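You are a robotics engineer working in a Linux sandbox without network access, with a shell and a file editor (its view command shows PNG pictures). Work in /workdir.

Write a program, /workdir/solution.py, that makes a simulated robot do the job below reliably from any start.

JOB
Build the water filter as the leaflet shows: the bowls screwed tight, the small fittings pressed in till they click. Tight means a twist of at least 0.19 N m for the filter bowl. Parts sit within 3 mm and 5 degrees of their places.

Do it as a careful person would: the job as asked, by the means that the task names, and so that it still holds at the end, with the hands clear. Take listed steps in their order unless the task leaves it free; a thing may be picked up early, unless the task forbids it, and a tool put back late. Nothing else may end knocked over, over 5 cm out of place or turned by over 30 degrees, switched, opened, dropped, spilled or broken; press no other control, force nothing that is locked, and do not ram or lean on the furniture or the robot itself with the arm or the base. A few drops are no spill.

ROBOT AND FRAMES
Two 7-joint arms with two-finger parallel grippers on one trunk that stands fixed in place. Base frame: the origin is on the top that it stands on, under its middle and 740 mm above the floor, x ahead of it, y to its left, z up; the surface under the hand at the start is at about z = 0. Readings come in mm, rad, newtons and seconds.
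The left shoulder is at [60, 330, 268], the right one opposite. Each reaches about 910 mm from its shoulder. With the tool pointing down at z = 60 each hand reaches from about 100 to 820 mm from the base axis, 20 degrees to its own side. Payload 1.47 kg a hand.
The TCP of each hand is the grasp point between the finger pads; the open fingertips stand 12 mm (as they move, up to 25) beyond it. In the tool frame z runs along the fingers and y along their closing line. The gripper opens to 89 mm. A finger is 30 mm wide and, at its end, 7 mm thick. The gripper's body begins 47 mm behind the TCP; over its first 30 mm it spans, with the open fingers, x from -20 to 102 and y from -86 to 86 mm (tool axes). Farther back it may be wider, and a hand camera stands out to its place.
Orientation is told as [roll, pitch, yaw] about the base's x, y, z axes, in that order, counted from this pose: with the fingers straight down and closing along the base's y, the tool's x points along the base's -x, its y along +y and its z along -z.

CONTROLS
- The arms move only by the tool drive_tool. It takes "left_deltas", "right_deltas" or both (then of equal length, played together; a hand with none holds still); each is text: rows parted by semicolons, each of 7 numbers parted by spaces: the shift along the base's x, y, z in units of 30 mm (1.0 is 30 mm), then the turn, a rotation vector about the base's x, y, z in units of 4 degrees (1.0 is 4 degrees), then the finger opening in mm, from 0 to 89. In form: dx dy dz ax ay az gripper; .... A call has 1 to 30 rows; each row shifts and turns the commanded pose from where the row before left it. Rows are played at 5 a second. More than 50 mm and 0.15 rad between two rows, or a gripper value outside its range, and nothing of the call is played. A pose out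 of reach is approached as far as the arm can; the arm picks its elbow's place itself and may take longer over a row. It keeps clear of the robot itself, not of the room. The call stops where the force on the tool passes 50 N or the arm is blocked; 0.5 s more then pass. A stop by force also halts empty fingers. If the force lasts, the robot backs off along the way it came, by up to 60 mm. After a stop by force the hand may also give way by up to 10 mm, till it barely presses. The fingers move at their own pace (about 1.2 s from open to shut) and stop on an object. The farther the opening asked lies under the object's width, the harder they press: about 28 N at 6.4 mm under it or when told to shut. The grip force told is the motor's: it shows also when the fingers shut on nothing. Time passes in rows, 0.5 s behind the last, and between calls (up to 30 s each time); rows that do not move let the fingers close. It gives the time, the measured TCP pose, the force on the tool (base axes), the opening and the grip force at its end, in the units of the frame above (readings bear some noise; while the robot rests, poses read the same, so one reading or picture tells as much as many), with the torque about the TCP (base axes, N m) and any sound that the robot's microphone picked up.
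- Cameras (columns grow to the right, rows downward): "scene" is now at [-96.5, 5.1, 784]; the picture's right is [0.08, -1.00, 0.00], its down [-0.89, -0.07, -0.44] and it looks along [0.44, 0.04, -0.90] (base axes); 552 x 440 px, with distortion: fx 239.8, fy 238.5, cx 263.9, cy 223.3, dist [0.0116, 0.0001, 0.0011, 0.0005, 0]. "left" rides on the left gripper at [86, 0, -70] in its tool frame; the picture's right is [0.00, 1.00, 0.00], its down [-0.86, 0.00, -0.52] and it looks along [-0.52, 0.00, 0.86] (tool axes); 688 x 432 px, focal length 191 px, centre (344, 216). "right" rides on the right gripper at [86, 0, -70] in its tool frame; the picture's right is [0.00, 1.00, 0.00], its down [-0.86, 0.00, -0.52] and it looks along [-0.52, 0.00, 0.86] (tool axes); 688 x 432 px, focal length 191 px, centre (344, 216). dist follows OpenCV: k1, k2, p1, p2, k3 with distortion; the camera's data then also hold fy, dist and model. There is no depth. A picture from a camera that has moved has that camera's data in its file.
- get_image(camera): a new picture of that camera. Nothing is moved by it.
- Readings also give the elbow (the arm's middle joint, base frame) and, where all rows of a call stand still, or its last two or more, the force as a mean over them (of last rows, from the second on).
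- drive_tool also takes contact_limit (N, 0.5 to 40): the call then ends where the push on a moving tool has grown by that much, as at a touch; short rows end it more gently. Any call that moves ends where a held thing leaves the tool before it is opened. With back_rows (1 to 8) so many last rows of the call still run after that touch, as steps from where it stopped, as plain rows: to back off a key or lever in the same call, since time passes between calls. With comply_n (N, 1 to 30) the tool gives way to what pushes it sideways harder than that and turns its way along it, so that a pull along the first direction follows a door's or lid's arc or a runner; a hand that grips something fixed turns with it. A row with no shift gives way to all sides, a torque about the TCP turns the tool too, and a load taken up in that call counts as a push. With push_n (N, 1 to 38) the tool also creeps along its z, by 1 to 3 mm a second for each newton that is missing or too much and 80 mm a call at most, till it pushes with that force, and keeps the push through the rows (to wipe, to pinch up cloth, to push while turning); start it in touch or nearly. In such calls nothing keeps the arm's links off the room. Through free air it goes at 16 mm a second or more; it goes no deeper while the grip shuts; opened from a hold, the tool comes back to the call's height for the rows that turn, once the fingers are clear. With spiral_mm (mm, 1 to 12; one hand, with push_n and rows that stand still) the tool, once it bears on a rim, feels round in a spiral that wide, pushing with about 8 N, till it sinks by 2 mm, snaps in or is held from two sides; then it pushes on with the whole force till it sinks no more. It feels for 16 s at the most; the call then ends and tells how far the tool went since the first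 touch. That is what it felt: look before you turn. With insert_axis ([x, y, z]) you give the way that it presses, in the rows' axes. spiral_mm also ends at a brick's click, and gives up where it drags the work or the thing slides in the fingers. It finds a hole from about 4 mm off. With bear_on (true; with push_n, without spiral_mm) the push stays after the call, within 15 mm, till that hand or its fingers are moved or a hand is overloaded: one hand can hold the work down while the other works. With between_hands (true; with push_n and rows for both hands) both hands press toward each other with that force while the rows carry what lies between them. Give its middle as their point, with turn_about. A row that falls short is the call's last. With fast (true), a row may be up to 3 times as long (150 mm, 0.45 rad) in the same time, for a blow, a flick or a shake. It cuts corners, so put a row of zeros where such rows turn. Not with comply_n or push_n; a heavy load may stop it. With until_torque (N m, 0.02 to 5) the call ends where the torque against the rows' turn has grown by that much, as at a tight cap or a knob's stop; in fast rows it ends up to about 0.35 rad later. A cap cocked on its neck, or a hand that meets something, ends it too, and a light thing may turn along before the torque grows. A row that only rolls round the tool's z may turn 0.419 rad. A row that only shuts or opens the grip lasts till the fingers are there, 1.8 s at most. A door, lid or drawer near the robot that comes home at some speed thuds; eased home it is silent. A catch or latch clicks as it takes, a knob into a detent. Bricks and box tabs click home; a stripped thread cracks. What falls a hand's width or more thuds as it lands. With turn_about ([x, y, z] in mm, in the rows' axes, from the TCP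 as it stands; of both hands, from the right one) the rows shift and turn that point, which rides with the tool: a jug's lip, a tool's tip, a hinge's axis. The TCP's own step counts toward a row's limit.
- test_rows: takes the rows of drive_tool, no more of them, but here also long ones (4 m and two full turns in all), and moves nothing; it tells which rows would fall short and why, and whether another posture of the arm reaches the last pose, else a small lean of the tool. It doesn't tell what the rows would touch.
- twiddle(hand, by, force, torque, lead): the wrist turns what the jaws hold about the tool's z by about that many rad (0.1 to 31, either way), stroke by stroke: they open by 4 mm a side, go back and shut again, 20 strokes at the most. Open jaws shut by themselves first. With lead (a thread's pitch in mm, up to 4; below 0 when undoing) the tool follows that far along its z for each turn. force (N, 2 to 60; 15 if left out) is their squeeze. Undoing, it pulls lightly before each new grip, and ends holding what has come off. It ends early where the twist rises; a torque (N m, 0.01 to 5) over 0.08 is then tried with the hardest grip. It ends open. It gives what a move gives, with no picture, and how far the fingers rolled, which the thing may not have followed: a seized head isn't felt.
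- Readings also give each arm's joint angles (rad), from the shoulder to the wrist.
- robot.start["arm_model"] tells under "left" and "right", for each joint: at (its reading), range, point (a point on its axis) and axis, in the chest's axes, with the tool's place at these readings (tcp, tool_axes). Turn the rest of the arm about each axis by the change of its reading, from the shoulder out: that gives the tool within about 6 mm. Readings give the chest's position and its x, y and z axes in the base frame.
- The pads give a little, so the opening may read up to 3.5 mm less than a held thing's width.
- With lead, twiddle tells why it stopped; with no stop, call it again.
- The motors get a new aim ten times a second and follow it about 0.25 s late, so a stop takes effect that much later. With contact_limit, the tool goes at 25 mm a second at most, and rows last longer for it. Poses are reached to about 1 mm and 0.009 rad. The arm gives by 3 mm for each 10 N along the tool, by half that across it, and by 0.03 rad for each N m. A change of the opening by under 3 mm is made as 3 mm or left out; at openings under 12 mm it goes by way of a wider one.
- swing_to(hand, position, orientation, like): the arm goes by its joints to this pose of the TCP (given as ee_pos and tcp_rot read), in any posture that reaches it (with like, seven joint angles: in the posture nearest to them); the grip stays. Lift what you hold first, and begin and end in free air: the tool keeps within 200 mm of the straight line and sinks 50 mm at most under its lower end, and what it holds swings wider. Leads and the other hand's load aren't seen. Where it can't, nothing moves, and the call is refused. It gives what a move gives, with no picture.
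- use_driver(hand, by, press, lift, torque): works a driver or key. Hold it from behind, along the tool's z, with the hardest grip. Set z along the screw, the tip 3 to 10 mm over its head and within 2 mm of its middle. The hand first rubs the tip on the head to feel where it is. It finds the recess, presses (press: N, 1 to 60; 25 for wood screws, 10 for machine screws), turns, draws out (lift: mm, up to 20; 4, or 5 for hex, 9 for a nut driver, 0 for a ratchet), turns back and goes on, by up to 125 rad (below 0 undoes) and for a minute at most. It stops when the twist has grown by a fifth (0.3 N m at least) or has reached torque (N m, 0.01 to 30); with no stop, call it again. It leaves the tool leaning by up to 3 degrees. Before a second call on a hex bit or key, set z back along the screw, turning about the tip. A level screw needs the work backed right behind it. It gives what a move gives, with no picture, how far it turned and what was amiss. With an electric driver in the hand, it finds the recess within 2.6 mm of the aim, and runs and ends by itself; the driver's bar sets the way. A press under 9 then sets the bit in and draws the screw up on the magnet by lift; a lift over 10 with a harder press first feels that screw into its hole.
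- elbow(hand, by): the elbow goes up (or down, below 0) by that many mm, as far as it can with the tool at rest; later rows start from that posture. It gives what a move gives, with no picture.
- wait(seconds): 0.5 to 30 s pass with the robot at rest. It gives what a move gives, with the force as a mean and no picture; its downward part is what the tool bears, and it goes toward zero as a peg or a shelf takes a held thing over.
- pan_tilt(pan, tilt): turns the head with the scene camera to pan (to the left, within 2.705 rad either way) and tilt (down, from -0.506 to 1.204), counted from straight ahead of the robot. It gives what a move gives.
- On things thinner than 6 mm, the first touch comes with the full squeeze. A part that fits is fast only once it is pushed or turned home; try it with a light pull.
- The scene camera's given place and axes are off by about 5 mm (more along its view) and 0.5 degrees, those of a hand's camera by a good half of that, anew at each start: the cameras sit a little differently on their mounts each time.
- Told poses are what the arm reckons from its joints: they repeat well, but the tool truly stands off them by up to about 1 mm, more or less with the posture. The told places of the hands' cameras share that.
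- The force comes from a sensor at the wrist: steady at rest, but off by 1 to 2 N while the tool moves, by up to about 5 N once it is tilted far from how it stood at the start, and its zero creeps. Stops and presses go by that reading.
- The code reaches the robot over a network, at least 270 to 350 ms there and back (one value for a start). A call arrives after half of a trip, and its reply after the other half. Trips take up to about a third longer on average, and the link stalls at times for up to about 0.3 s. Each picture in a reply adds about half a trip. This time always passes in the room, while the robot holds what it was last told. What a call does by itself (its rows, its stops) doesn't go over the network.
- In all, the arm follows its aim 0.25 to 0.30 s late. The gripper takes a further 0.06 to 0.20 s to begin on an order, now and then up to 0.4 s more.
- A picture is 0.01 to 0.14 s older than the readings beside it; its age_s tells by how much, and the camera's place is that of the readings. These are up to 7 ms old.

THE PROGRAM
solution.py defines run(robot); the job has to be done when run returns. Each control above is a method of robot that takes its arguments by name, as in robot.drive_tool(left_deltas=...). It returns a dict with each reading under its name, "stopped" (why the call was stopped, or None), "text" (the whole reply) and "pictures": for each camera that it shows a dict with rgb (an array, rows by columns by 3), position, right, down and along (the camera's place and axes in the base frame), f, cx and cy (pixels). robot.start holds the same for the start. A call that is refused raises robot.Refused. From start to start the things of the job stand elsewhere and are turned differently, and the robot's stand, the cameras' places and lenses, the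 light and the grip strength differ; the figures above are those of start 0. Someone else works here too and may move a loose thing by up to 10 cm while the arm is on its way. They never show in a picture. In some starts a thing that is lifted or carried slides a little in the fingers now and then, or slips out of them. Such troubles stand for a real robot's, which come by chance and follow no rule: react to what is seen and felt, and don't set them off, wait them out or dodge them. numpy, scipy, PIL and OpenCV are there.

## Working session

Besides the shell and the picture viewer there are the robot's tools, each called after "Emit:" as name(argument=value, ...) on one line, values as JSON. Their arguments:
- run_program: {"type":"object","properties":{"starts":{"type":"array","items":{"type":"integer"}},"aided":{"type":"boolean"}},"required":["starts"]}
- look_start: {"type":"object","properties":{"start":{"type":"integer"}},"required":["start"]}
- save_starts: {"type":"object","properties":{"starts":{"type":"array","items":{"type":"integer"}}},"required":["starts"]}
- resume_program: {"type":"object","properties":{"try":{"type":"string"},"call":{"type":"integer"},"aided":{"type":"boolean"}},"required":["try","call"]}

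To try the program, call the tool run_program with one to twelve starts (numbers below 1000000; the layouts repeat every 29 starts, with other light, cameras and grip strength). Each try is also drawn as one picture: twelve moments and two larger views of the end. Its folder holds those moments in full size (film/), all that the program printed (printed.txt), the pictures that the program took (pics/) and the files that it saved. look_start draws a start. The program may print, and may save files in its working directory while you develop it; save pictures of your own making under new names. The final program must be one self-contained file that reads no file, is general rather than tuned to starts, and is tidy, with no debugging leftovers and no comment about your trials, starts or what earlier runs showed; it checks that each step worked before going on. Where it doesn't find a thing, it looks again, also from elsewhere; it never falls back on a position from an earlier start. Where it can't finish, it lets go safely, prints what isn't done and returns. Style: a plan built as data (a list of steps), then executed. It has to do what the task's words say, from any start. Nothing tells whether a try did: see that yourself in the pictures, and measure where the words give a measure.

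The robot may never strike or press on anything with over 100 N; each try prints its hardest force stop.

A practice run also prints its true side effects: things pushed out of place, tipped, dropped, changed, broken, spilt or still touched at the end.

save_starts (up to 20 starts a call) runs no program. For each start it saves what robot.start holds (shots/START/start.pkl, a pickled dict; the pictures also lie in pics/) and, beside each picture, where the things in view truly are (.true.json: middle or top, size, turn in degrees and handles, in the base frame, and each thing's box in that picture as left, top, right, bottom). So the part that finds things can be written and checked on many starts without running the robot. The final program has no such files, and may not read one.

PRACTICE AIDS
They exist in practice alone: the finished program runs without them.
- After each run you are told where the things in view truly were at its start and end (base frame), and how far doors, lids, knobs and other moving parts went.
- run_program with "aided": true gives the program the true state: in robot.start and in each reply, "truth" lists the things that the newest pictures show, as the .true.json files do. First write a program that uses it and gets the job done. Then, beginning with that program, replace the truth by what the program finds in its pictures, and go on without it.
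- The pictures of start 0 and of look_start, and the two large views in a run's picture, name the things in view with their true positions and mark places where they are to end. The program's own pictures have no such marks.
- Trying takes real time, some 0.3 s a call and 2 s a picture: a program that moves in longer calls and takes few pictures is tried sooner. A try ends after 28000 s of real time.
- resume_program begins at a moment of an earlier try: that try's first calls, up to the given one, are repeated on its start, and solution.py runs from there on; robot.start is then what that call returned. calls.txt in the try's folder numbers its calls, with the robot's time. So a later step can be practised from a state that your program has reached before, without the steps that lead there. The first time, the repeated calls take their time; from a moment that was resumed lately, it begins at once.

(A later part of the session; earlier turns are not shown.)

```bash
cd /workdir && cat src/d_vision.py src/e_motion.py
```

```text
# ---------------------------------------------------------------------------------------------------- pictures

# How plain colours look against the table: mean and spread of log brightness, red over green and green over blue.
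SHADES = [
    (GREY, (-0.05, -0.002, -0.002), (0.22, 0.014, 0.019)), (BEIGE, (-0.03, 0.065, 0.125), (0.26, 0.018, 0.032)),
    (STEEL, (0.12, -0.018, -0.026), (0.20, 0.013, 0.017)), (WHITE, (0.38, 0.006, 0.005), (0.17, 0.016, 0.021)),
    (WHITE, (-0.15, 0.020, 0.030), (0.30, 0.014, 0.020)), (BLACK, (-1.15, 0.015, -0.008), (0.36, 0.026, 0.036)),
    (BLUE, (-0.40, -0.20, -0.23), (0.33, 0.080, 0.060)), (BLUE, (-0.65, -0.07, -0.12), (0.25, 0.045, 0.050)),
    (RED, (-0.55, 0.46, 0.04), (0.32, 0.100, 0.060)), (GREEN, (-0.55, -0.27, 0.22), (0.34, 0.090, 0.065)),
    (ORANGE, (-0.30, 0.26, 0.38), (0.35, 0.045, 0.085))]
Fit = namedtuple("Fit", "pose match seen")
Edges = namedtuple("Edges", "points normals pixels found")


def likeness(rgb):
    """How likely pixels, scaled so that the table is 1, show each plain colour; the colour is the first axis."""
    r, g, b = np.moveaxis(rgb + np.float32(0.06), -1, 0)
    features = np.log((r + g + b) / 3.18), (r - g) / (r + g), (g - b) / (g + b)
    odds = np.zeros((CHROME, *r.shape), np.float32)
    for colour, means, spreads in SHADES:
        off = 1 + sum(((feature - mean) / spread) ** 2 for feature, mean, spread in zip(features, means, spreads)) / 7
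        odds[colour] += 1 / (off * off) ** 2 / off / float(np.prod(spreads))
    return odds / odds.sum(0)


def firmness(shifts, turns, axes=np.eye(3)):
    """How firmly a guessed pose is held, from its likely errors along and about the axes."""
    both = np.kron(np.eye(2), axes)
    return both @ np.diag(1 / np.r_[np.broadcast_to(shifts, 3), np.broadcast_to(turns, 3)] ** 2) @ both.T


class View:
    """A hand camera's picture, with the robot's own parts that may show in it."""

    def __init__(self, picture, frame, robot):
        self.picture = picture
        self.rgb, self.f, self.centre = picture["rgb"], picture["f"], np.array([picture["cx"], picture["cy"]]) - 0.5
        self.frame, self.robot = frame, robot
        self.size = np.array(self.rgb.shape[1::-1])
        sample = cv2.blur(self.rgb[:self.size[1] * 2 // 3], (5, 5))[::4, ::4].reshape(-1, 3).astype(np.float32) + 1
        sample = sample[sample.mean(1) > 0.6 * np.median(sample)]
        tint = np.abs(np.log(sample[:, 0] / sample[:, 2]) - 0.1) + np.abs(np.log(sample[:, 0] / sample[:, 1]) - 0.04)
        self.table = np.median(sample[tint <= max(np.quantile(tint, 0.25), 0.2)], 0)
        self._maps = None

    eye = property(lambda self: self.frame[:3, 3])

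    def project(self, points):
        local = (points - self.eye) @ self.frame[:3, :3]
        return self.centre + self.f * local[..., :2] / np.maximum(local[..., 2:], 1), local[..., 2]

    def rays(self, pixels):
        return (pixels - self.centre) / self.f @ self.frame[:3, :2].T + self.frame[:3, 2]

    def shows(self, points, margin=3):
        pixels, depth = self.project(points)
        return (depth > 15) & (pixels > margin).all(-1) & (pixels < self.size - 1 - margin).all(-1)

    def sample(self, pixels):
        x, y = np.moveaxis(pixels.astype(np.float32), -1, 0)
        return cv2.remap(self.rgb, x, y, cv2.INTER_LINEAR, borderMode=cv2.BORDER_REPLICATE) / self.table

    def map_of(self, colour):
        """The likeness of every pixel to a colour; chrome shows as a crowd of edges."""
        if self._maps is None:
            smooth = cv2.GaussianBlur(self.rgb / self.table, (0, 0), 0.8)
            shade = np.log(smooth + np.float32(0.1))
            busy = sum(np.abs(cv2.Sobel(shade, -1, *order)) for order in ((1, 0), (0, 1))).mean(2)
            busy = np.clip(cv2.GaussianBlur(busy, (0, 0), 2) * 1.6 - 0.25, 0, 1)
            self._maps = (255 * np.concatenate([likeness(smooth), busy[None]])).astype(np.uint8)
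        return self._maps[colour] / np.float32(255)

    def cover(self, solids, margin=2):
        """Which pixels the solids cover."""
        mask = np.zeros(self.size[::-1], np.uint8)
        for k in range(len(solids)):
            pixels, depth = self.project(solids[k:k + 1].skin(max(solids.halves[k].max() / 4, solids.halves[k].min() / 2)))
            if (depth > 5).sum() > 2:
                cv2.fillConvexPoly(mask, cv2.convexHull(np.clip(pixels[depth > 5], -9000, 9000).round().astype(np.int32)), 1)
        return cv2.dilate(mask, np.ones((2 * margin + 1,) * 2, np.uint8)) > 0

    def edges(self, own, scene, reach):
        """Follows the visible outline of the solids and finds the picture's edge within reach pixels of each point."""
        distance = max(np.linalg.norm(own.frames[:, :3, 3] - self.eye, axis=1).min(), 60)
        points, ways = own.outline(self.eye, 2.5 * distance / self.f)
        inside = self.shows(points, 4)
        if inside.sum() < 5:
            return None
        points, ways = points[inside], ways[inside]
        pixels, depth = self.project(points)
        normals = unit(self.project(points + 0.1 * ways)[0] - pixels)[:, ::-1] * (-1, 1)
        all_ = own + scene[scene.colours != GLASS] + self.robot
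        hits, numbers = all_.cast(self.eye, self.rays(np.concatenate([pixels - 1.2 * normals, pixels + 1.2 * normals, pixels])))
        numbers = numbers.reshape(3, -1)[:2]
        colours = np.where(numbers < 0, UNKNOWN, all_.colours[numbers])
        is_own = (numbers >= 0) & (numbers < len(own)) & (colours != UNKNOWN)
        keep = (hits[-len(depth):] > depth - 1.5) & (colours[0] != colours[1]) & is_own.any(0)
        if keep.sum() < 5:
            return None
        points, pixels, normals, colours = points[keep], pixels[keep], normals[keep], colours[:, keep]
        offsets, found = self._search(pixels, normals, colours, reach)
        return Edges(points, normals, pixels + offsets[:, None] * normals, found)

    def _search(self, pixels, normals, colours, reach):
        """Where along each normal the first colour gives way to the second, and whether it does."""
        steps, lines = np.arange(-reach - 2.5, reach + 3), np.arange(len(pixels))
        rgb = self.sample(pixels[:, None] + steps[:, None] * normals[:, None])
        like = np.concatenate([likeness(rgb), np.zeros((2, *rgb.shape[:2]), np.float32)])
        lead = like[colours[0], lines] - like[colours[1], lines]
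        count = 2 * reach + 1
        contrast = sum(weight * lead[:, k:k + count] for k, weight in enumerate((0.25, 0.4, 0.35, -0.35, -0.4, -0.25)))
        shade = np.log(rgb + 0.1)
        change = sum(weight * shade[:, k + 1:k + 1 + count] for k, weight in enumerate((0.5, 0.5, -0.5, -0.5)))
        steepness = np.linalg.norm(change, axis=2)
        shiny = (colours == CHROME).any(0)[:, None]
        sharpness = steepness / (steepness + 0.3)
        response = np.where(shiny, 1.2 * sharpness, 0.5 * np.clip(contrast / 0.2, 0, 1) * sharpness + np.minimum(contrast, 1))
        best = (response - 0.2 * (np.arange(-reach, reach + 1) / reach) ** 2).argmax(1)
        slopes = (rgb[:, :-1] - rgb[:, 1:])[lines[:, None], best[:, None] + np.arange(5)]
        slopes = np.maximum(np.einsum("nkc,nc->nk", slopes, unit(change[lines, best])), 0)
        slopes = np.maximum(slopes - 0.2 * slopes.max(1, keepdims=True), 0) + 1e-6
        return best - reach + slopes @ np.arange(-2, 3) / slopes.sum(1), response[lines, best] > 0.35

    def misfit(self, edges, points):
        """How many pixels the found edges lie from the points, and how that changes as the points move."""
        pixels, depth = self.project(points)
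        slant = ((pixels - self.centre) * edges.normals).sum(1) / self.f
        rates = np.column_stack([edges.normals, -slant]) @ self.frame[:3, :3].T * (self.f / np.maximum(depth, 1))[:, None]
        return ((edges.pixels - pixels) * edges.normals).sum(1), rates


def fit(shape, guess, views, scene, firm, reaches=(8, 4, 2), pivot=None):
    """Moves a shape from a guessed pose till its outline lies on the edges in the views."""
    shape = shape[shape.colours != GLASS]
    pivot = shape.frames[:, :3, 3].mean(0) if pivot is None else pivot
    place, traced = guess, []
    for reach in reaches:
        traced = [(view, view.edges(shape.at(place), scene, reach)) for view in views]
        traced = [(view, edges, apply(inverse(place), edges.points)) for view, edges in traced if edges]
        for scale in (0.6 * reach, 0.35 * reach, 0.25 * reach):
            middle = apply(place, [pivot])[0]
            away = np.r_[middle - apply(guess, [pivot])[0], rotvec(place[:3, :3] @ guess[:3, :3].T)]
            gram, pull = firm.copy(), -firm @ away
            for view, edges, local in traced:
                points = apply(place, local)
                errors, rates = view.misfit(edges, points)
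                rates = np.hstack([rates, cross(points - middle, rates)])
                weights = edges.found / (1 + (errors / scale) ** 2) * min(1, 30 / len(errors)) / max(scale, 0.7) ** 2
                gram, pull = gram + rates.T * weights @ rates, pull + rates.T @ (weights * errors)
            step = np.linalg.solve(gram, pull)
            place = shifted(turned(place, step[3:], middle), step[:3])
    hits = [edges.found & (np.abs(view.misfit(edges, apply(place, local))[0]) < 1.2) for view, edges, local in traced]
    seen = sum(map(len, hits))
    return Fit(place, sum(map(np.sum, hits)) / (seen + 3), seen)


def mount_from(views):
    """The camera's true place on the tool, from views of the open fingers given in the tool frame."""
    tips = fit(OPEN_TIPS, np.eye(4), views, Solids(), firmness(3.0, 0.003), (9, 5, 2, 2), CAMERA_MOUNT[:3, 3])
    return inverse(tips.pose) @ CAMERA_MOUNT if tips.match > 0.5 else CAMERA_MOUNT


def best_views(views, point, count=4):
    """The nearest views in which the robot does not hide the point."""
    views = [view for view in views if view.shows(point, 8) and view.robot.cast(view.eye, (point - view.eye)[None])[0][0] > 1]
    return sorted(views, key=lambda view: np.linalg.norm(view.eye - point))[:count]


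class Evidence:
    """How much each cell of the space over the table looks like a colour, over several views."""

    CORNER, CELL, COUNT = np.array([-60.0, -720.0, 0.0]), np.array([3.0, 3.0, 4.0]), np.array([260, 480, 48])

    def __init__(self, views):
        self.views, self.open = views, []
        for view in views:
            grid = np.stack(np.meshgrid(*map(np.arange, view.size)), -1)
            self.open.append((view.rays(grid)[..., 2] < -0.2) & ~view.cover(view.robot, 3))

    def explain(self, solids):
        """Leaves aside the pixels of things that are known."""
        self.open = [mask & ~view.cover(solids) for view, mask in zip(self.views, self.open)]

    def grid(self, colour, levels):
        """The evidence (x, y, level), from 0 to 255."""
        out = np.zeros(self.COUNT, np.uint8)
        pairs = [np.dstack([view.map_of(colour) * mask * 255, mask * 255]).astype(np.uint8) for view, mask in zip(self.views, self.open)]
        for level in levels:
            total = np.zeros((*self.COUNT[:2], 2), np.uint16)
            for view, pair in zip(self.views, pairs):
                lens = np.array([[view.f, 0, view.centre[0]], [0, view.f, view.centre[1]], [0, 0, 1]]) @ view.frame[:3, :3].T
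                plane = np.column_stack([self.CELL * Y, self.CELL * X, self.CORNER + level * self.CELL * Z - view.eye])
                total += cv2.warpPerspective(pair, lens @ plane, self.COUNT[1::-1].tolist(), flags=cv2.INTER_LINEAR | cv2.WARP_INVERSE_MAP)
            out[..., level] = total[..., 0] * np.float32(255) / (total[..., 1] + np.float32(90))
        return out

    def guesses(self, pattern, turns, lifts, floors, extra=(), count=5):
        """The poses in which a pattern agrees best with the evidence.

        It is tried in each turn, its origin that lift over the floors (x, y) that are not NaN, and in the extra poses.
        """
        points = np.vstack([group[1] for group in pattern.groups])
        tops = [(points @ turn[2]).max() + lift + np.nanmax(floors) for turn, lift in zip(turns, lifts)]
        top = max(tops + [apply(one, points)[:, 2].max() for one in extra])
        levels = range(min(int(top / self.CELL[2]) + 2, self.COUNT[2]))
        grids = {colour: self.grid(colour, levels) for colour in {group[0] for group in pattern.groups}}
        found, main = [], grids[pattern.groups[0][0]]
        peak = main.max(2) * np.isfinite(floors)
        x, y = np.nonzero((peak >= min(0.3 * 255, 0.6 * peak.max())) & np.isfinite(floors))
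        for turn, lift in zip(turns, lifts):
            rise = floors[x, y] + lift + turn[2] @ pattern.anchor
            cells = np.column_stack([x, y, np.clip(np.round(rise / self.CELL[2]), 0, self.COUNT[2] - 1)]).astype(int)
            level = main[tuple(cells.T)]
            likely = np.argsort(level)[-15000:]
            likely = likely[level[likely] >= 0.3 * level.max()]
            for height in np.unique(rise[likely]):
                some = cells[likely[rise[likely] == height]]
                values = self._scores(pattern, grids, some, turn)
                for k in np.argsort(-values)[:60:5]:
                    place = np.r_[self.CORNER[:2] + some[k, :2] * self.CELL[:2], height]
                    found.append((values[k], place - turn @ pattern.anchor, turn))
        picked, ends = [], np.array([pattern.anchor, points.mean(0), np.zeros(3)])
        apart = min(0.22 * np.ptp(points, axis=0).max(), 30)
        for value, place, turn in sorted(found, key=lambda entry: -entry[0]):
            if len(picked) == count or value < 0.03:
                break
            if all(np.linalg.norm(place + ends @ turn.T - apply(other, ends), axis=1).max() > apart for other in picked):
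                picked.append(pose(place, turn))
        cells = [np.round((apply(one, [pattern.anchor]) - self.CORNER) / self.CELL).astype(int) for one in extra]
        values = np.array([self._scores(pattern, grids, cell, one[:3, :3])[0] for cell, one in zip(cells, extra)])
        return [extra[k] for k in np.argsort(-values)[:3] if values[k] > 0.03] + picked

    def _scores(self, pattern, grids, cells, turn):
        total, strides = 0, np.array([self.COUNT[1] * self.COUNT[2], self.COUNT[2], 1])
        for colour, points, weight in pattern.groups:
            steps = np.round((points - pattern.anchor) @ turn.T / self.CELL).astype(int)
            steps[:, 2] = np.clip(steps[:, 2], -cells[:, 2].min(), self.COUNT[2] - 1 - cells[:, 2].max())
            total = total + weight * grids[colour].take((cells @ strides)[:, None] + steps @ strides, mode="clip").mean(1)
        return total / 255
# ---------------------------------------------------------------------------------------------------- moving

class Body:
    """The robot: passes orders on and keeps the newest readings."""

    def __init__(self, robot):
        self.robot, self.readings = robot, dict(robot.start)
        self.hands = [Hand(self, name, arm) for name, arm in arms_of(robot.start).items()]
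        self.active, self.sounds = self.hands[0], []
        self.frame = MAST + joined(hand.arm.column for hand in self.hands)
        self.guards = MAST.grown(-20) + joined(hand.arm.guard for hand in self.hands)

    def call(self, control, **arguments):
        try:
            reply = getattr(self.robot, control)(**arguments)
        except self.robot.Refused as refusal:
            raise Trouble(f"{control} was refused: {refusal}") from None
        self.readings.update(reply)
        self.sounds += re.findall(r"snap|pop", " ".join(re.findall(r"heard:.*", reply["text"])))
        return reply

    def other(self, hand):
        return self.hands[hand is self.hands[0]]


class Hand:
    """One arm with its gripper and its camera."""

    def __init__(self, body, name, arm):
        self.body, self.name, self.arm = body, name, arm
        self.side = np.sign(arm.foot[1])
        self.opening, self.mount, self.failures = OPEN, None, []

    def _reading(self, key):
        return np.asarray(self.body.readings[f"{self.name}_{key}"], float)

    tool = property(lambda self: pose(self._reading("ee_pos"), tool_turn(*self._reading("tcp_rot"))))
    joints = property(lambda self: self._reading("joint angles"))
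    gap = property(lambda self: float(self._reading("finger_gap")))
    force = property(lambda self: self._reading("ft_force"))
    moment = property(lambda self: self._reading("moment"))
    holding = property(lambda self: self.gap > self.opening + 3 and self._reading("gripper_force") > 10)

    def surroundings(self):
        """The rest of the robot."""
        other = self.body.other(self)
        return self.body.frame + other.arm.solids(other.joints)

    def look(self):
        """A view from the hand at rest."""
        self.body.call("wait", seconds=0.5)
        picture = self.body.call("get_image", camera=self.name)["pictures"][self.name]
        robot = (fingers(self.gap) + PALM[:2]).at(self.tool) + self.arm.solids(self.joints)[:8] + self.surroundings()
        return View(picture, self.tool @ (CAMERA_MOUNT if self.mount is None else self.mount), robot)

    def calibrate(self, views):
        """Finds how the camera sits from its views of the open fingers, and corrects these views."""
        self.mount = mount_from([View(view.picture, CAMERA_MOUNT, finger_links(OPEN)) for view in views])
        for view in views:
            view.frame = view.frame @ inverse(CAMERA_MOUNT) @ self.mount

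    def drive(self, path, **options):
        """Plays poses as rows, counted from the tool's present pose; says whether something stopped them."""
        path, loaded = np.concatenate([[self.tool], path]), self.holding
        shifts, turns = np.diff(path[:, :3, 3], axis=0), rotvec(path[1:, :3, :3] @ np.swapaxes(path[:-1, :3, :3], 1, 2))
        rows = [" ".join(f"{value:.4f}" for value in (*shift / 30, *turn / (4 * DEG), self.opening)) for shift, turn in zip(shifts, turns)]
        for first in range(0, len(rows), 30):
            reply = self.body.call("drive_tool", **{f"{self.name}_deltas": ";".join(rows[first:first + 30])}, **options)
            if loaded and not self.holding:
                raise Trouble(f"the {self.name} hand has lost what it held")
            if reply["stopped"] or "out of reach" in reply["text"]:
                return True
        return False

    def travel(self, *poses, step=25.0):
        """Goes through free air by straight legs."""
        if self.drive(through([self.tool, *poses], step=step)) or np.linalg.norm((self.tool - poses[-1])[:3, 3]) > 12:
            raise Trouble(f"the {self.name} hand did not arrive")

    def creep(self, target, limit=4.0, step=2.0):
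        """Goes slowly towards the target; says whether it stopped because the push grew by the limit."""
        return self.drive(line_of_poses(self.tool, target, step), contact_limit=limit)

    def grip(self, opening):
        self.opening = float(np.clip(opening, 0, OPEN))
        self.drive([self.tool])

    def swing(self, goal, obstacles):
        """Takes the empty hand to a posture by its joints, round the obstacles."""
        corners = self.route(goal, obstacles)
        if corners is None:
            raise Trouble(f"no free way for the {self.name} arm")
        for start, end in zip(corners, corners[1:]):
            count = int(np.ceil(max(np.abs(end - start)[:6].max() / 0.9, 0.1)))
            for joints in np.linspace(start, end, count + 1)[1:]:
                target = self.arm.tools(joints[None])[0]
                angles = Rotation.from_matrix(target[:3, :3] @ TOOL_DOWN).as_euler("xyz")
                reply = self.body.call("swing_to", hand=self.name, position=target[:3, 3].tolist(),
                                       orientation=angles.tolist(), like=joints.tolist())
                if reply["stopped"]:
                    raise Trouble(f"the swing was stopped: {reply['stopped']}")

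    def park(self, obstacles):
        if np.abs(self.joints - PARKED)[:6].max() > 0.25:
            self.swing(np.r_[PARKED[:6], self.joints[6]], obstacles + self.surroundings())

    def route(self, goal, obstacles):
        """Postures from the present one to the goal between which the joints can turn evenly, or None."""
        ends = np.array([self.joints, goal])
        needed = min(22.0, self.arm.clearance(ends, obstacles, True).min() - 3)
        scatter = np.random.default_rng(0).normal(size=(150, 7)) * np.linspace(0.15, 0.8, 150)[:, None] * (1, 1, 1, 1, 1, 1, 0.5)
        stops = ends.mean(0) + scatter
        stops = stops[(self.arm.room(stops) > 0.15) & (self.arm.clearance(stops, obstacles, True) > 30)]
        for corners in [ends] + [np.array([ends[0], stop, goal]) for stop in stops]:
            legs = [np.linspace(a, b, int(np.abs(b - a).max() / 0.06) + 2) for a, b in zip(corners, corners[1:])]
            if all(self.arm.clearance(leg, obstacles, True).min() >= needed for leg in legs):
                return corners
        return None

    def go_to(self, targets, obstacles):
        """Swings to the handiest of some poses."""
        choices = self.arm.postures(targets)[0]
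        if len(choices):
            choices = choices[self.arm.clearance(choices, obstacles, True) > 20]
        effort = self.arm.strain(choices) + 0.15 * np.abs(choices - self.joints).sum(1)
        for goal in choices[np.argsort(effort)[:6]]:
            if self.route(goal, obstacles) is not None:
                return self.swing(goal, obstacles)
        raise Trouble(f"the {self.name} hand cannot get there")
```

```bash
cd /workdir && cat src/f_bench.py src/g_plan.py
```

```text
# ---------------------------------------------------------------------------------------------------- what is known

ON_THE_TABLE = firmness((30, 30, 0.05), (0.0005, 0.0005, 0.2))
HOLDER_FLOOR = 9.5


@dataclass(eq=False)
class Part:
    """A part, its pose if that is known, and its pose in the base's frame once it is mounted."""
    name: str
    kind: Kind
    pose: np.ndarray = None
    seat: np.ndarray = None


class Bench:
    """Where the board, the base, the leaflet and the parts are, as last seen."""

    def __init__(self, parts):
        self.parts = parts
        self.board = self.base = self.leaflet = None

    def loose(self):
        return [part for part in self.parts if part.seat is None]

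    def put_base(self, base):
        self.base = base
        for part in self.parts:
            if part.seat is not None:
                part.pose = base @ part.seat

    def solids(self, without=None):
        """All that is known, as it looks, but for the thing at the given pose."""
        fixed = [(TABLE, np.eye(4)), (BOARD_SHAPE, self.board), (BASE_SHAPE, self.base), (LEAFLET_SHAPE, self.leaflet)]
        things = fixed + [(part.kind.shape, part.pose) for part in self.parts]
        return joined(shape.at(place) for shape, place in things if place is not None and place is not without)

    def obstacles(self, without=None, margin=1.0, flat=True):
        """All that must not be touched, loose things enlarged by a margin; flat takes in the table and the board."""
        things = [(HOLDER_POSTS.grown(margin), self.board), (WALL, self.board), (BASE_BULK, self.base),
                  (LEAFLET_BULK.grown(1 + 9 * margin), self.leaflet)] + [(TABLE, np.eye(4)), (BOARD_BULK, self.board)] * flat
        things += [(part.kind.shape.grown(margin * (3 if part.seat is None else 1)), part.pose) for part in self.parts if part is not without]
        return joined(shape.at(place) for shape, place in things if place is not None)

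    def floor(self, places):
        """The height of the flat top under places (..., 2)."""
        height = np.zeros(places.shape[:-1])
        for frame, half, top in ((self.board, (130, 330), 8), (self.base, (48, 165), 40)):
            if frame is not None:
                height[(np.abs((places - frame[:2, 3]) @ frame[:2, :2]) < half).all(-1)] = top
        return height

    def floors(self):
        """The flat tops under the cells of the evidence, and NaN away from the work."""
        cells = np.stack(np.meshgrid(*map(np.arange, Evidence.COUNT[:2]), indexing="ij"), -1)
        places = Evidence.CORNER[:2] + cells * Evidence.CELL[:2]
        if self.board is None:
            return self.floor(places)
        near = (np.abs((places - self.board[:2, 3]) @ self.board[:2, :2]) < (360, 560)).all(-1)
        return np.where(near, self.floor(places), np.nan)

    def holders(self, kind):
        """The poses in which a part of this kind would stand in the board's holders."""
        turns = [UPRIGHT] if kind.round else yawed(UPRIGHT, 24)
        flat = shifted(self.board, -self.board[2, 3] * Z)
        return [flat @ pose((*place, HOLDER_FLOOR), turn) for place in HOLDERS for turn in turns if kind.fits_holder]

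    def in_holder(self, frame):
        return frame[2, 2] > 0.95 and HOLDER_POSTS.at(self.board).distance(frame[:3, 3] + 7 * Z) < -3

    def rested(self, kind, frame):
        """The pose near this one in which the part would be at rest, or None where it must lean on something else."""
        if self.in_holder(frame):
            return shifted(frame, (HOLDER_FLOOR - frame[2, 3]) * Z)
        centre, tilt = apply(frame, [kind.centre])[0], np.zeros(3)
        skin = apply(frame, kind.skin) - centre
        skin = skin[skin[:, 2] < skin[:, 2].min() + 22]
        for step in np.array([2.7, 0.9, 0.3, 0.1]) * DEG:
            tilts = tilt + step * np.array(list(product(range(-2, 3), range(-2, 3), [0])))
            points = skin @ np.swapaxes(rot(tilts), 1, 2)
            heights = (self.floor(points[..., :2] + centre[:2]) - points[..., 2]).max(1)
            best = (heights + 1.5 * np.linalg.norm(tilts, axis=1)).argmin()
            tilt, drop = tilts[best], centre[2] - heights[best]
        return shifted(turned(frame, tilt, centre), -drop * Z) if abs(drop) < 5 and np.abs(tilt).max() < 7.9 * DEG else None

    def find_fixtures(self, evidence):
        """Finds the base, the board and the leaflet; those that are not seen stay as they were known."""
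        views, mounted = evidence.views, joined(part.kind.shape.at(part.seat) for part in self.parts if part.seat is not None)
        marks = BASE_MARKS[mounted.distance(BASE_MARKS.frames[:, :3, 3]) > 5] + mounted[mounted.colours < CHROME]
        guesses = evidence.guesses(pattern_of(marks), yawed(UPRIGHT, 144), np.full(144, 8), 0 * self.floors(), count=2)
        self.put_base(self._best(BASE_SHAPE, self.base, guesses, views, 0.5))
        if self.base is None:
            return
        beige = cv2.morphologyEx((evidence.grid(BEIGE, [2])[..., 2] > 110).astype(np.uint8), cv2.MORPH_OPEN, np.ones((5, 5)))
        patches = [Evidence.CORNER[:2] + line[:, 0, ::-1] * Evidence.CELL[:2] for line in cv2.findContours(beige, cv2.RETR_EXTERNAL, 2)[0]]
        patches = [patch for patch in patches if np.linalg.norm(patch - self.base[:2, 3], axis=1).min() < 180]
        if patches:
            middle, _, angle = cv2.minAreaRect(np.concatenate(patches).astype(np.float32))
            turn = min(yawed(rot(angle * DEG * Z), 4), key=lambda turn: angle_between(turn[:, 0], self.base[:3, 0]))
            self.board = self._best(BOARD_SHAPE, self.board, [pose((*middle, 0), turn)], views, 0.4)
        evidence.explain(BASE_FEATURES.at(self.base) + mounted[mounted.colours != GLASS].at(self.base))
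        guesses = evidence.guesses(LEAFLET_PATTERN, yawed(UPRIGHT, 61, 1.2), np.zeros(61), self.floors(), count=3)
        self.leaflet = self._best(LEAFLET_SHAPE, self.leaflet, guesses, views, 0.3)
        if self.leaflet is not None:
            evidence.explain(LEAFLET_SHAPE.at(self.leaflet))

    def _best(self, shape, known, guesses, views, needed):
        fits = [fit(shape, guess, views, self.solids(known), ON_THE_TABLE, (10, 5, 3, 2), np.zeros(3))
                for guess in [known] * (known is not None) + guesses]
        best = max(fits, key=lambda one: one.match, default=None)
        return best.pose if best and best.match > needed else known

    def find_parts(self, evidence):
        """Finds the loose parts: first those that are still where they were, then the others."""
        for part in self.loose():
            if part.pose is not None:
                self._accept(part, self.refit(part, part.pose, evidence.views), evidence, part.kind.sure - 0.1)
        for part in self.loose():
            if part.pose is None:
                kind, fits = part.kind, []
                lifts = [-kind.lowest(turn) for turn in kind.rests]
                for guess in evidence.guesses(kind.pattern, kind.rests, lifts, self.floors(), self.holders(kind), 14):
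                    if len(fits) < 6 or max(one.match for one in fits) < kind.sure:
                        fits.append(self.refit(part, guess, evidence.views))
                self._accept(part, max(fits, key=lambda one: one.match, default=None), evidence, 0.45)

    def _accept(self, part, found, evidence, needed):
        shape = part.kind.shape
        part.pose = self.settle(part, found, evidence.views) if found and found.match > needed else None
        if part.pose is not None:
            evidence.explain(shape[shape.colours != GLASS].at(part.pose))

    def refit(self, part, guess, views, firm=firmness((15, 15, 5), (0.15, 0.15, 0.4)), reaches=(6, 4, 2)):
        """Fits a part near the guess."""
        views = best_views(views, apply(guess, [part.kind.middle])[0])
        return fit(part.kind.shape, guess, views, self.solids(part.pose), firm, reaches, part.kind.middle)

    def settle(self, part, found, views):
        """The pose of a fit, put at rest where the views agree with that."""
        rest = self.rested(part.kind, found.pose)
        if rest is None:
            return found.pose
        tilts = 0.1 if self.in_holder(rest) else 0.002
        again = self.refit(part, rest, views, firmness((5, 5, 0.05), (tilts, tilts, 0.2)), (4, 2))
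        return again.pose if again.match > found.match - 0.25 else found.pose
# ---------------------------------------------------------------------------------------------------- planning a move

MOST_LEAN = 66 * DEG
Grasps = namedtuple("Grasps", "frames widths costs groups")
# A place where a part can rest: its like poses there, what each (hand, grasp, pose) costs, and what going there costs.
Station = namedtuple("Station", "poses costs toll")
Move = namedtuple("Move", "hand start goal grasp width posture hover across")


@cache
def grasps_of(kind):
    """Tool poses in the part's frame that hold it; those of one group differ only by a shift."""
    found = []
    leans = np.array([0, 15, 30, 38, 45, 52, 60, 75, 90, 105, 120, 135, 150, 165]) * DEG
    leans = np.r_[leans, np.pi] if kind.round else np.r_[leans, np.pi, -leans[1:]]
    for group, (hold, lean, flip) in enumerate(product(kind.holds, leans, (1, -1))):
        line, tip = np.linspace(hold.start, hold.end, 24), fingertip(hold.width)
        length, axis = np.linalg.norm(line[-1] - line[0]), unit(line[-1] - line[0])
        beside = cross(hold.closing, axis)
        way = np.sin(lean) * beside - np.cos(lean) * axis
        turn = np.column_stack([cross(flip * hold.closing, way), flip * hold.closing, way])
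        # A grasp is placed by how far the pads' foremost corners reach across the line and along it.
        ahead, onward = beside * np.sign(np.sin(lean) + 1e-6), axis * np.sign(way @ axis - 1e-6)
        corners = np.array([(-15, 0, tip), (15, 0, tip)]) @ turn.T
        acrosses = np.r_[hold.depth - 1.6, hold.depth - 4, 15] if abs(np.sin(lean)) < 0.1 else hold.depth - np.array([1.6, 3.2, 5, 7, 9.3, 12, -3, -7])
        alongs = np.arange(-length / 2, length / 2 + 22, max(2.5, length / 10))
        reaches = np.array(list(product(acrosses, alongs))) - ((corners @ ahead).max(), (corners @ onward).max())
        frames = pose(line.mean(0) + reaches @ (ahead, onward), turn)
        x, _, z = np.moveaxis(apply(inverse(frames), line), 2, 0)
        inset = np.minimum(np.minimum(15 - np.abs(x), tip - z), z - tip + 31)
        deepest = inset.max(1)
        covered = (inset > np.minimum(deepest - 1, 0.5)[:, None]).mean(1) * length
        lever = np.linalg.norm(frames[:, :3, 3] + (tip - 14) * way - kind.middle, axis=1)
        costs = 0.9 * (1 - np.minimum(covered / min(length, 28), 1)) + 0.03 * (15 - deepest) + 3 * np.exp(-deepest / 2.5) + lever / 150
        good = np.flatnonzero((covered >= hold.needed) & (deepest > -2))
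        hand = (PALM + finger_links(hold.width)).grown(3) + pads(hold.width + 3)
        good, kept = good[hand.clearance(inverse(frames[good]), kind.body, 1.0) > 0], []
        for k in good[np.argsort(costs[good])]:
            if not (reaches[kept] < reaches[k] + 0.1).all(1).any():
                kept.append(k)
        found += [(frames[k], hold.width, costs[k] + hold.toll + 2 * (turn[:, 0] @ hold.blind > 0), group) for k in kept]
    return Grasps(*map(np.array, zip(*found)))


def sweep(start, end, centre, spin, behind):
    """Tool poses from start to end at the start's height, while lean and heading change evenly; spin adds full turns.

    The point that far behind the TCP goes on an arc round the centre.
    """
    leans = [least_turn(-Z, frame[:3, 2]) for frame in (start, end)]
    first, last = (rot(-lean) @ frame[:3, :3] for lean, frame in zip(leans, (start, end)))
    heading, share = rotvec(last @ first.T)[2] + 2 * np.pi * spin, np.linspace(0, 1, 241)[:, None]
    turns = rot(leans[0] + share * (leans[1] - leans[0])) @ rot(share * heading * Z) @ first
    near, far = (np.log(complex(*(frame[:2, 3] - behind * frame[:2, 2] - centre[:2]))) for frame in (start, end))
    arc = np.exp(near + share * (far - near))
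    places = np.hstack([centre[:2] + np.hstack([arc.real, arc.imag]) + behind * turns[:, :2, 2], start[2, 3] + 0 * share])
    pace = np.maximum(np.linalg.norm(np.diff(places, axis=0), axis=1) / 25, (abs(heading) + np.linalg.norm(leans[1] - leans[0])) / 240 / 0.115)
    marks = np.linspace(0, pace.sum(), int(pace.sum()) + 2)[1:]
    return pose(places, turns)[np.minimum(np.searchsorted(np.cumsum(pace), marks) + 1, 240)]


def at_height(frame, height):
    return shifted(frame, (height - frame[2, 3]) * Z)


def clear_above(tool, obstacles):
    """The lowest pose straight above the tool's from which the open hand can swing."""
    above = shifted(np.tile(tool, (14, 1, 1)), np.arange(60, 270, 15)[:, None] * Z)
    return above[np.minimum(hand_clearance(above, obstacles), 26).argmax()]


def stand_off(tool, shape, width):
    """The hand round a part, drawn back along its fingers as far as it must be to go straight up past that part."""
    for back in (0, 15, 25, 35, 45):
        place = shifted(tool, -back * tool[:3, 2])
        if shape.clearance(line_of_poses(place, shifted(place, 100 * Z), 5), hand_body(width + 10, width + 10), 1.0).min() > 0:
            break
    return place


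class Planner:
    """Finds the grasps, postures and ways by which the hands can take one part elsewhere."""

    def __init__(self, body, bench, part, margin=1.0):
        self.body, self.bench, self.part, self.play = body, bench, part, 4 + 3 * margin
        self.grasps, self.near = grasps_of(part.kind), bench.obstacles(part, margin) + body.frame
        self.limits = [body.guards + other.arm.solids(PARKED) for other in body.hands[::-1]]
        self.obstacles = [self.near + limits.grown(KEEP_CLEAR - 8) for limits in self.limits]
        self.start = self.station(part.kind.alike(part.pose), 0.0)

    def station(self, poses, toll):
        """Rates the grasps at like poses by their lean, their nearness to other things, the arm's reach and past trouble."""
        tools = poses[None] @ self.grasps.frames[:, None]
        leans, wrists = np.arccos(np.clip(-tools[..., 2, 2], -1, 1)), tools[..., :3, 3] - 270 * tools[..., :3, 2]
        costs = np.array([hand.arm.awkwardness(wrists) for hand in self.body.hands])
        gaps, wanted = np.zeros(leans.shape), (leans < MOST_LEAN) & np.isfinite(costs).any(0)
        for width in np.unique(self.grasps.widths):
            some = wanted & (self.grasps.widths == width)[:, None]
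            gaps[some] = self.near.clearance(tools[some], hand_body(width, width + self.play), 8.0)
        free = gaps > 0.9
        costs[:, ~free] = np.inf
        tools, wrists = tools[free], wrists[free]
        for own, hand, obstacles, limits in zip(costs, self.body.hands, self.obstacles, self.limits):
            room = obstacles.distance(wrists + 30 * tools[:, :3, 2], 130.0) - 50
            own[free] += np.where((room > 8) & (hand_clearance(tools, limits) > KEEP_CLEAR), np.exp(-np.maximum(room, 0) / 25), np.inf)
            for failed in hand.failures:
                own[free] += 0.8 * np.exp(-(((tools - failed)[:, :3, 2:] / (0.4, 70)) ** 2).sum((1, 2)))
        return Station(poses, costs + 0.3 * leans + 0.2 * leans ** 2 + 1.2 * np.exp(-np.maximum(gaps, 0) / 2.5) + self.grasps.costs[:, None] / 2, toll)

    def spots(self):
        """Places on a flat top with room round them, the best first."""
        kind, places = self.part.kind, np.array(list(product(np.arange(140, 470, 15.0), np.arange(-500, 501, 15.0))))
        radius = np.linalg.norm(kind.skin - kind.middle, axis=1).max() + 12
        floors = self.bench.floor(places[:, None] + radius * yawed(UPRIGHT, 12)[:, :2, 0])
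        spots = np.column_stack([places, floors[:, 0]])[(np.ptp(floors, axis=1) == 0) & (floors[:, 0] < 20)]
        gaps = (self.bench.obstacles(self.part, flat=False) + self.body.frame).distance(spots + 20 * Z, radius + 65)
        worth = gaps - 0.05 * np.linalg.norm(spots - self.part.pose[:3, 3], axis=1) - 0.2 * np.abs(spots[:, 0] - 340) - 0.05 * np.abs(spots[:, 1])
        worth[gaps < radius + 8] = -np.inf
        while np.isfinite(worth).any():
            best = spots[worth.argmax()]
            yield best
            worth[np.linalg.norm(spots - best, axis=1) < 130] = -np.inf

    def stands(self):
        """Stations in which the part stands upright, on a flat top or in a free holder."""
        kind = self.part.kind
        if not kind.fits_holder:
            return [self.station(kind.alike(kind.resting(UPRIGHT, spot))[:24], 1.0) for spot in islice(self.spots(), 4)]
        others = joined(part.kind.shape.at(part.pose) for part in self.bench.parts if part is not self.part and part.pose is not None)
        return [self.station(kind.alike(one), 1.4) for one in self.bench.holders(kind) if others.distance(one[:3, 3] + 20 * Z) > 25]

    def beds(self, slant=0.0):
        """Stations in which the part lies on a flat top, or is let fall flat from a slant."""
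        kind = self.part.kind
        turns = (ROLLED if kind.round else FLAT)[::2] @ rot(slant * X)
        return [self.station(kind.resting(turn, spot)[None], 1.4 + 2 * slant) for spot in islice(self.spots(), 3) for turn in turns]

    def towards(self, seat):
        """The first move on the best way to the seat, or None; further stations are tried while the way is poor."""
        stations = [self.start, self.station(self.part.kind.alike(seat)[:24], 1.0)]
        for more, most in ((list, 3.3), (self.stands, 6.0), (self.beds, np.inf)):
            stations += more()
            if move := self._first_move(stations, [1], most):
                return move
        return None

    def aside(self):
        """A move that sets the part down at least a hand's width away, or None."""
        far = [one for one in self.stands() + self.beds() + self.beds(30 * DEG) if np.linalg.norm((one.poses[0] - self.part.pose)[:3, 3]) > 110]
        return self._first_move([self.start] + far, range(1, len(far) + 1), np.inf) if far else None

    def _first_move(self, stations, ends, most):
        """Works out the cheapest chain of moves from the first station to one of the ends, learning from those that fail."""
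        moves = {}
        for _ in range(60):
            least = np.array([station.costs.min(2).ravel() for station in stations], np.float32)
            steps = np.array([(row + least).min(1) for row in least]) + [station.toll for station in stations]
            totals, before = dijkstra(steps, indices=0, return_predecessors=True)
            end = min(ends, key=totals.__getitem__)
            if totals[end] >= most:
                return None
            while (leg := (before[end], end)) in moves and leg[0]:
                end = leg[0]
            if leg in moves:
                self.total = totals[ends[0]]
                return moves[leg]
            if move := self._try(stations[leg[0]], stations[leg[1]]):
                moves[leg] = move
        return None

    def _try(self, source, target):
        """Works out the cheapest move between two stations; where that fails, it is made dearer."""
        totals = source.costs.min(2) + target.costs.min(2) + 0.2 * np.array([[hand is not self.body.active] for hand in self.body.hands])
        side, number = np.unravel_index(totals.argmin(), totals.shape)
        hand, grasp, group = self.body.hands[side], self.grasps.frames[number], self.grasps.groups == self.grasps.groups[number]
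        alike = np.einsum("aij,bij->ab", source.poses[:, :3, :3], target.poses[:, :3, :3])
        totals = source.costs[side, number, :, None] + target.costs[side, number] - 0.05 * alike
        ends = list(zip((source, target), np.unravel_index(totals.argmin(), totals.shape)))
        for station, k in ends:
            joints = hand.arm.postures([station.poses[k] @ grasp])[0]
            if not len(joints) or hand.arm.clearance(joints, self.obstacles[side]).max() < 8:
                station.costs[side, group, k] = np.inf
                return None
        move = self._worked_out(side, *(station.poses[k] for station, k in ends), grasp, self.grasps.widths[number])
        for station, k in ends * (move is None):
            station.costs[side, group, k] += 0.3
        return move

    def _worked_out(self, side, start, goal, grasp, width):
        """The move with its heights and the arm's first posture, or None where there is no free way."""
        hand, obstacles, kind = self.body.hands[side], self.obstacles[side], self.part.kind
        arm, pick, place = hand.arm, start @ grasp, goal @ grasp
        before, after = (stand_off(at @ grasp, kind.shape.at(at), width) for at in (start, goal))
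        hover, leave = clear_above(before, obstacles + kind.shape.at(start)), clear_above(after, obstacles + kind.shape.at(goal))
        legs = np.concatenate([through([hover, before, pick], step=12), through([leave, after, place], step=12)])
        if obstacles.clearance(legs, hand_body(width, width + self.play), 1.0).min() < 0.8:
            self.why = "vertical"
            return None
        starts = arm.postures([hover])[0]
        heading = rotvec(sweep(pick, place, arm.foot, 0, 0)[0, :3, :3] @ pick[:3, :3].T)[2]
        self.why = "carry"
        for spin, behind in product((0, -np.sign(heading)), (0, 270)):
            level = sweep(pick, place, arm.foot, spin, behind)
            for lift in max(place[2, 3] - pick[2, 3] + 15, 0) + np.arange(30, 200, 15):
                across = shifted(np.concatenate([[pick], level]), lift * Z)
                if (obstacles.clearance(across @ inverse(grasp), kind.body, 17.0).min() > 16
                        and obstacles.clearance(across, hand_body(width, width), 11.0).min() > 10
                        and hand_clearance(across, self.limits[side]).min() > KEEP_CLEAR):
                    break
            else:
                continue
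            path = np.concatenate([through([hover, before, pick, across[0]], step=30), across[1:], through([across[-1], place, after, leave], step=30)])
            self.why = "limits"
            if hand_clearance(path, self.limits[side]).min() < KEEP_CLEAR:
                continue
            passed, fine = arm.follow(starts, path)
            self.why = "follow"
            if fine.any():
                passed = passed[fine]
                self.why = "armgap"
                gaps = arm.clearance(passed.reshape(-1, 7), obstacles).reshape(len(passed), -1).min(1)
                effort = arm.strain(passed).max(1) + 2 * np.exp(-gaps / 15) + 0.03 * np.abs(starts[fine] - hand.joints).sum(1)
                best = np.where(gaps > 8, effort, np.inf).argmin()
                if gaps[best] > 8:
                    self.why = "ok"
                    return Move(hand, start, goal, grasp, width, starts[fine][best], hover, across)
        return None
```

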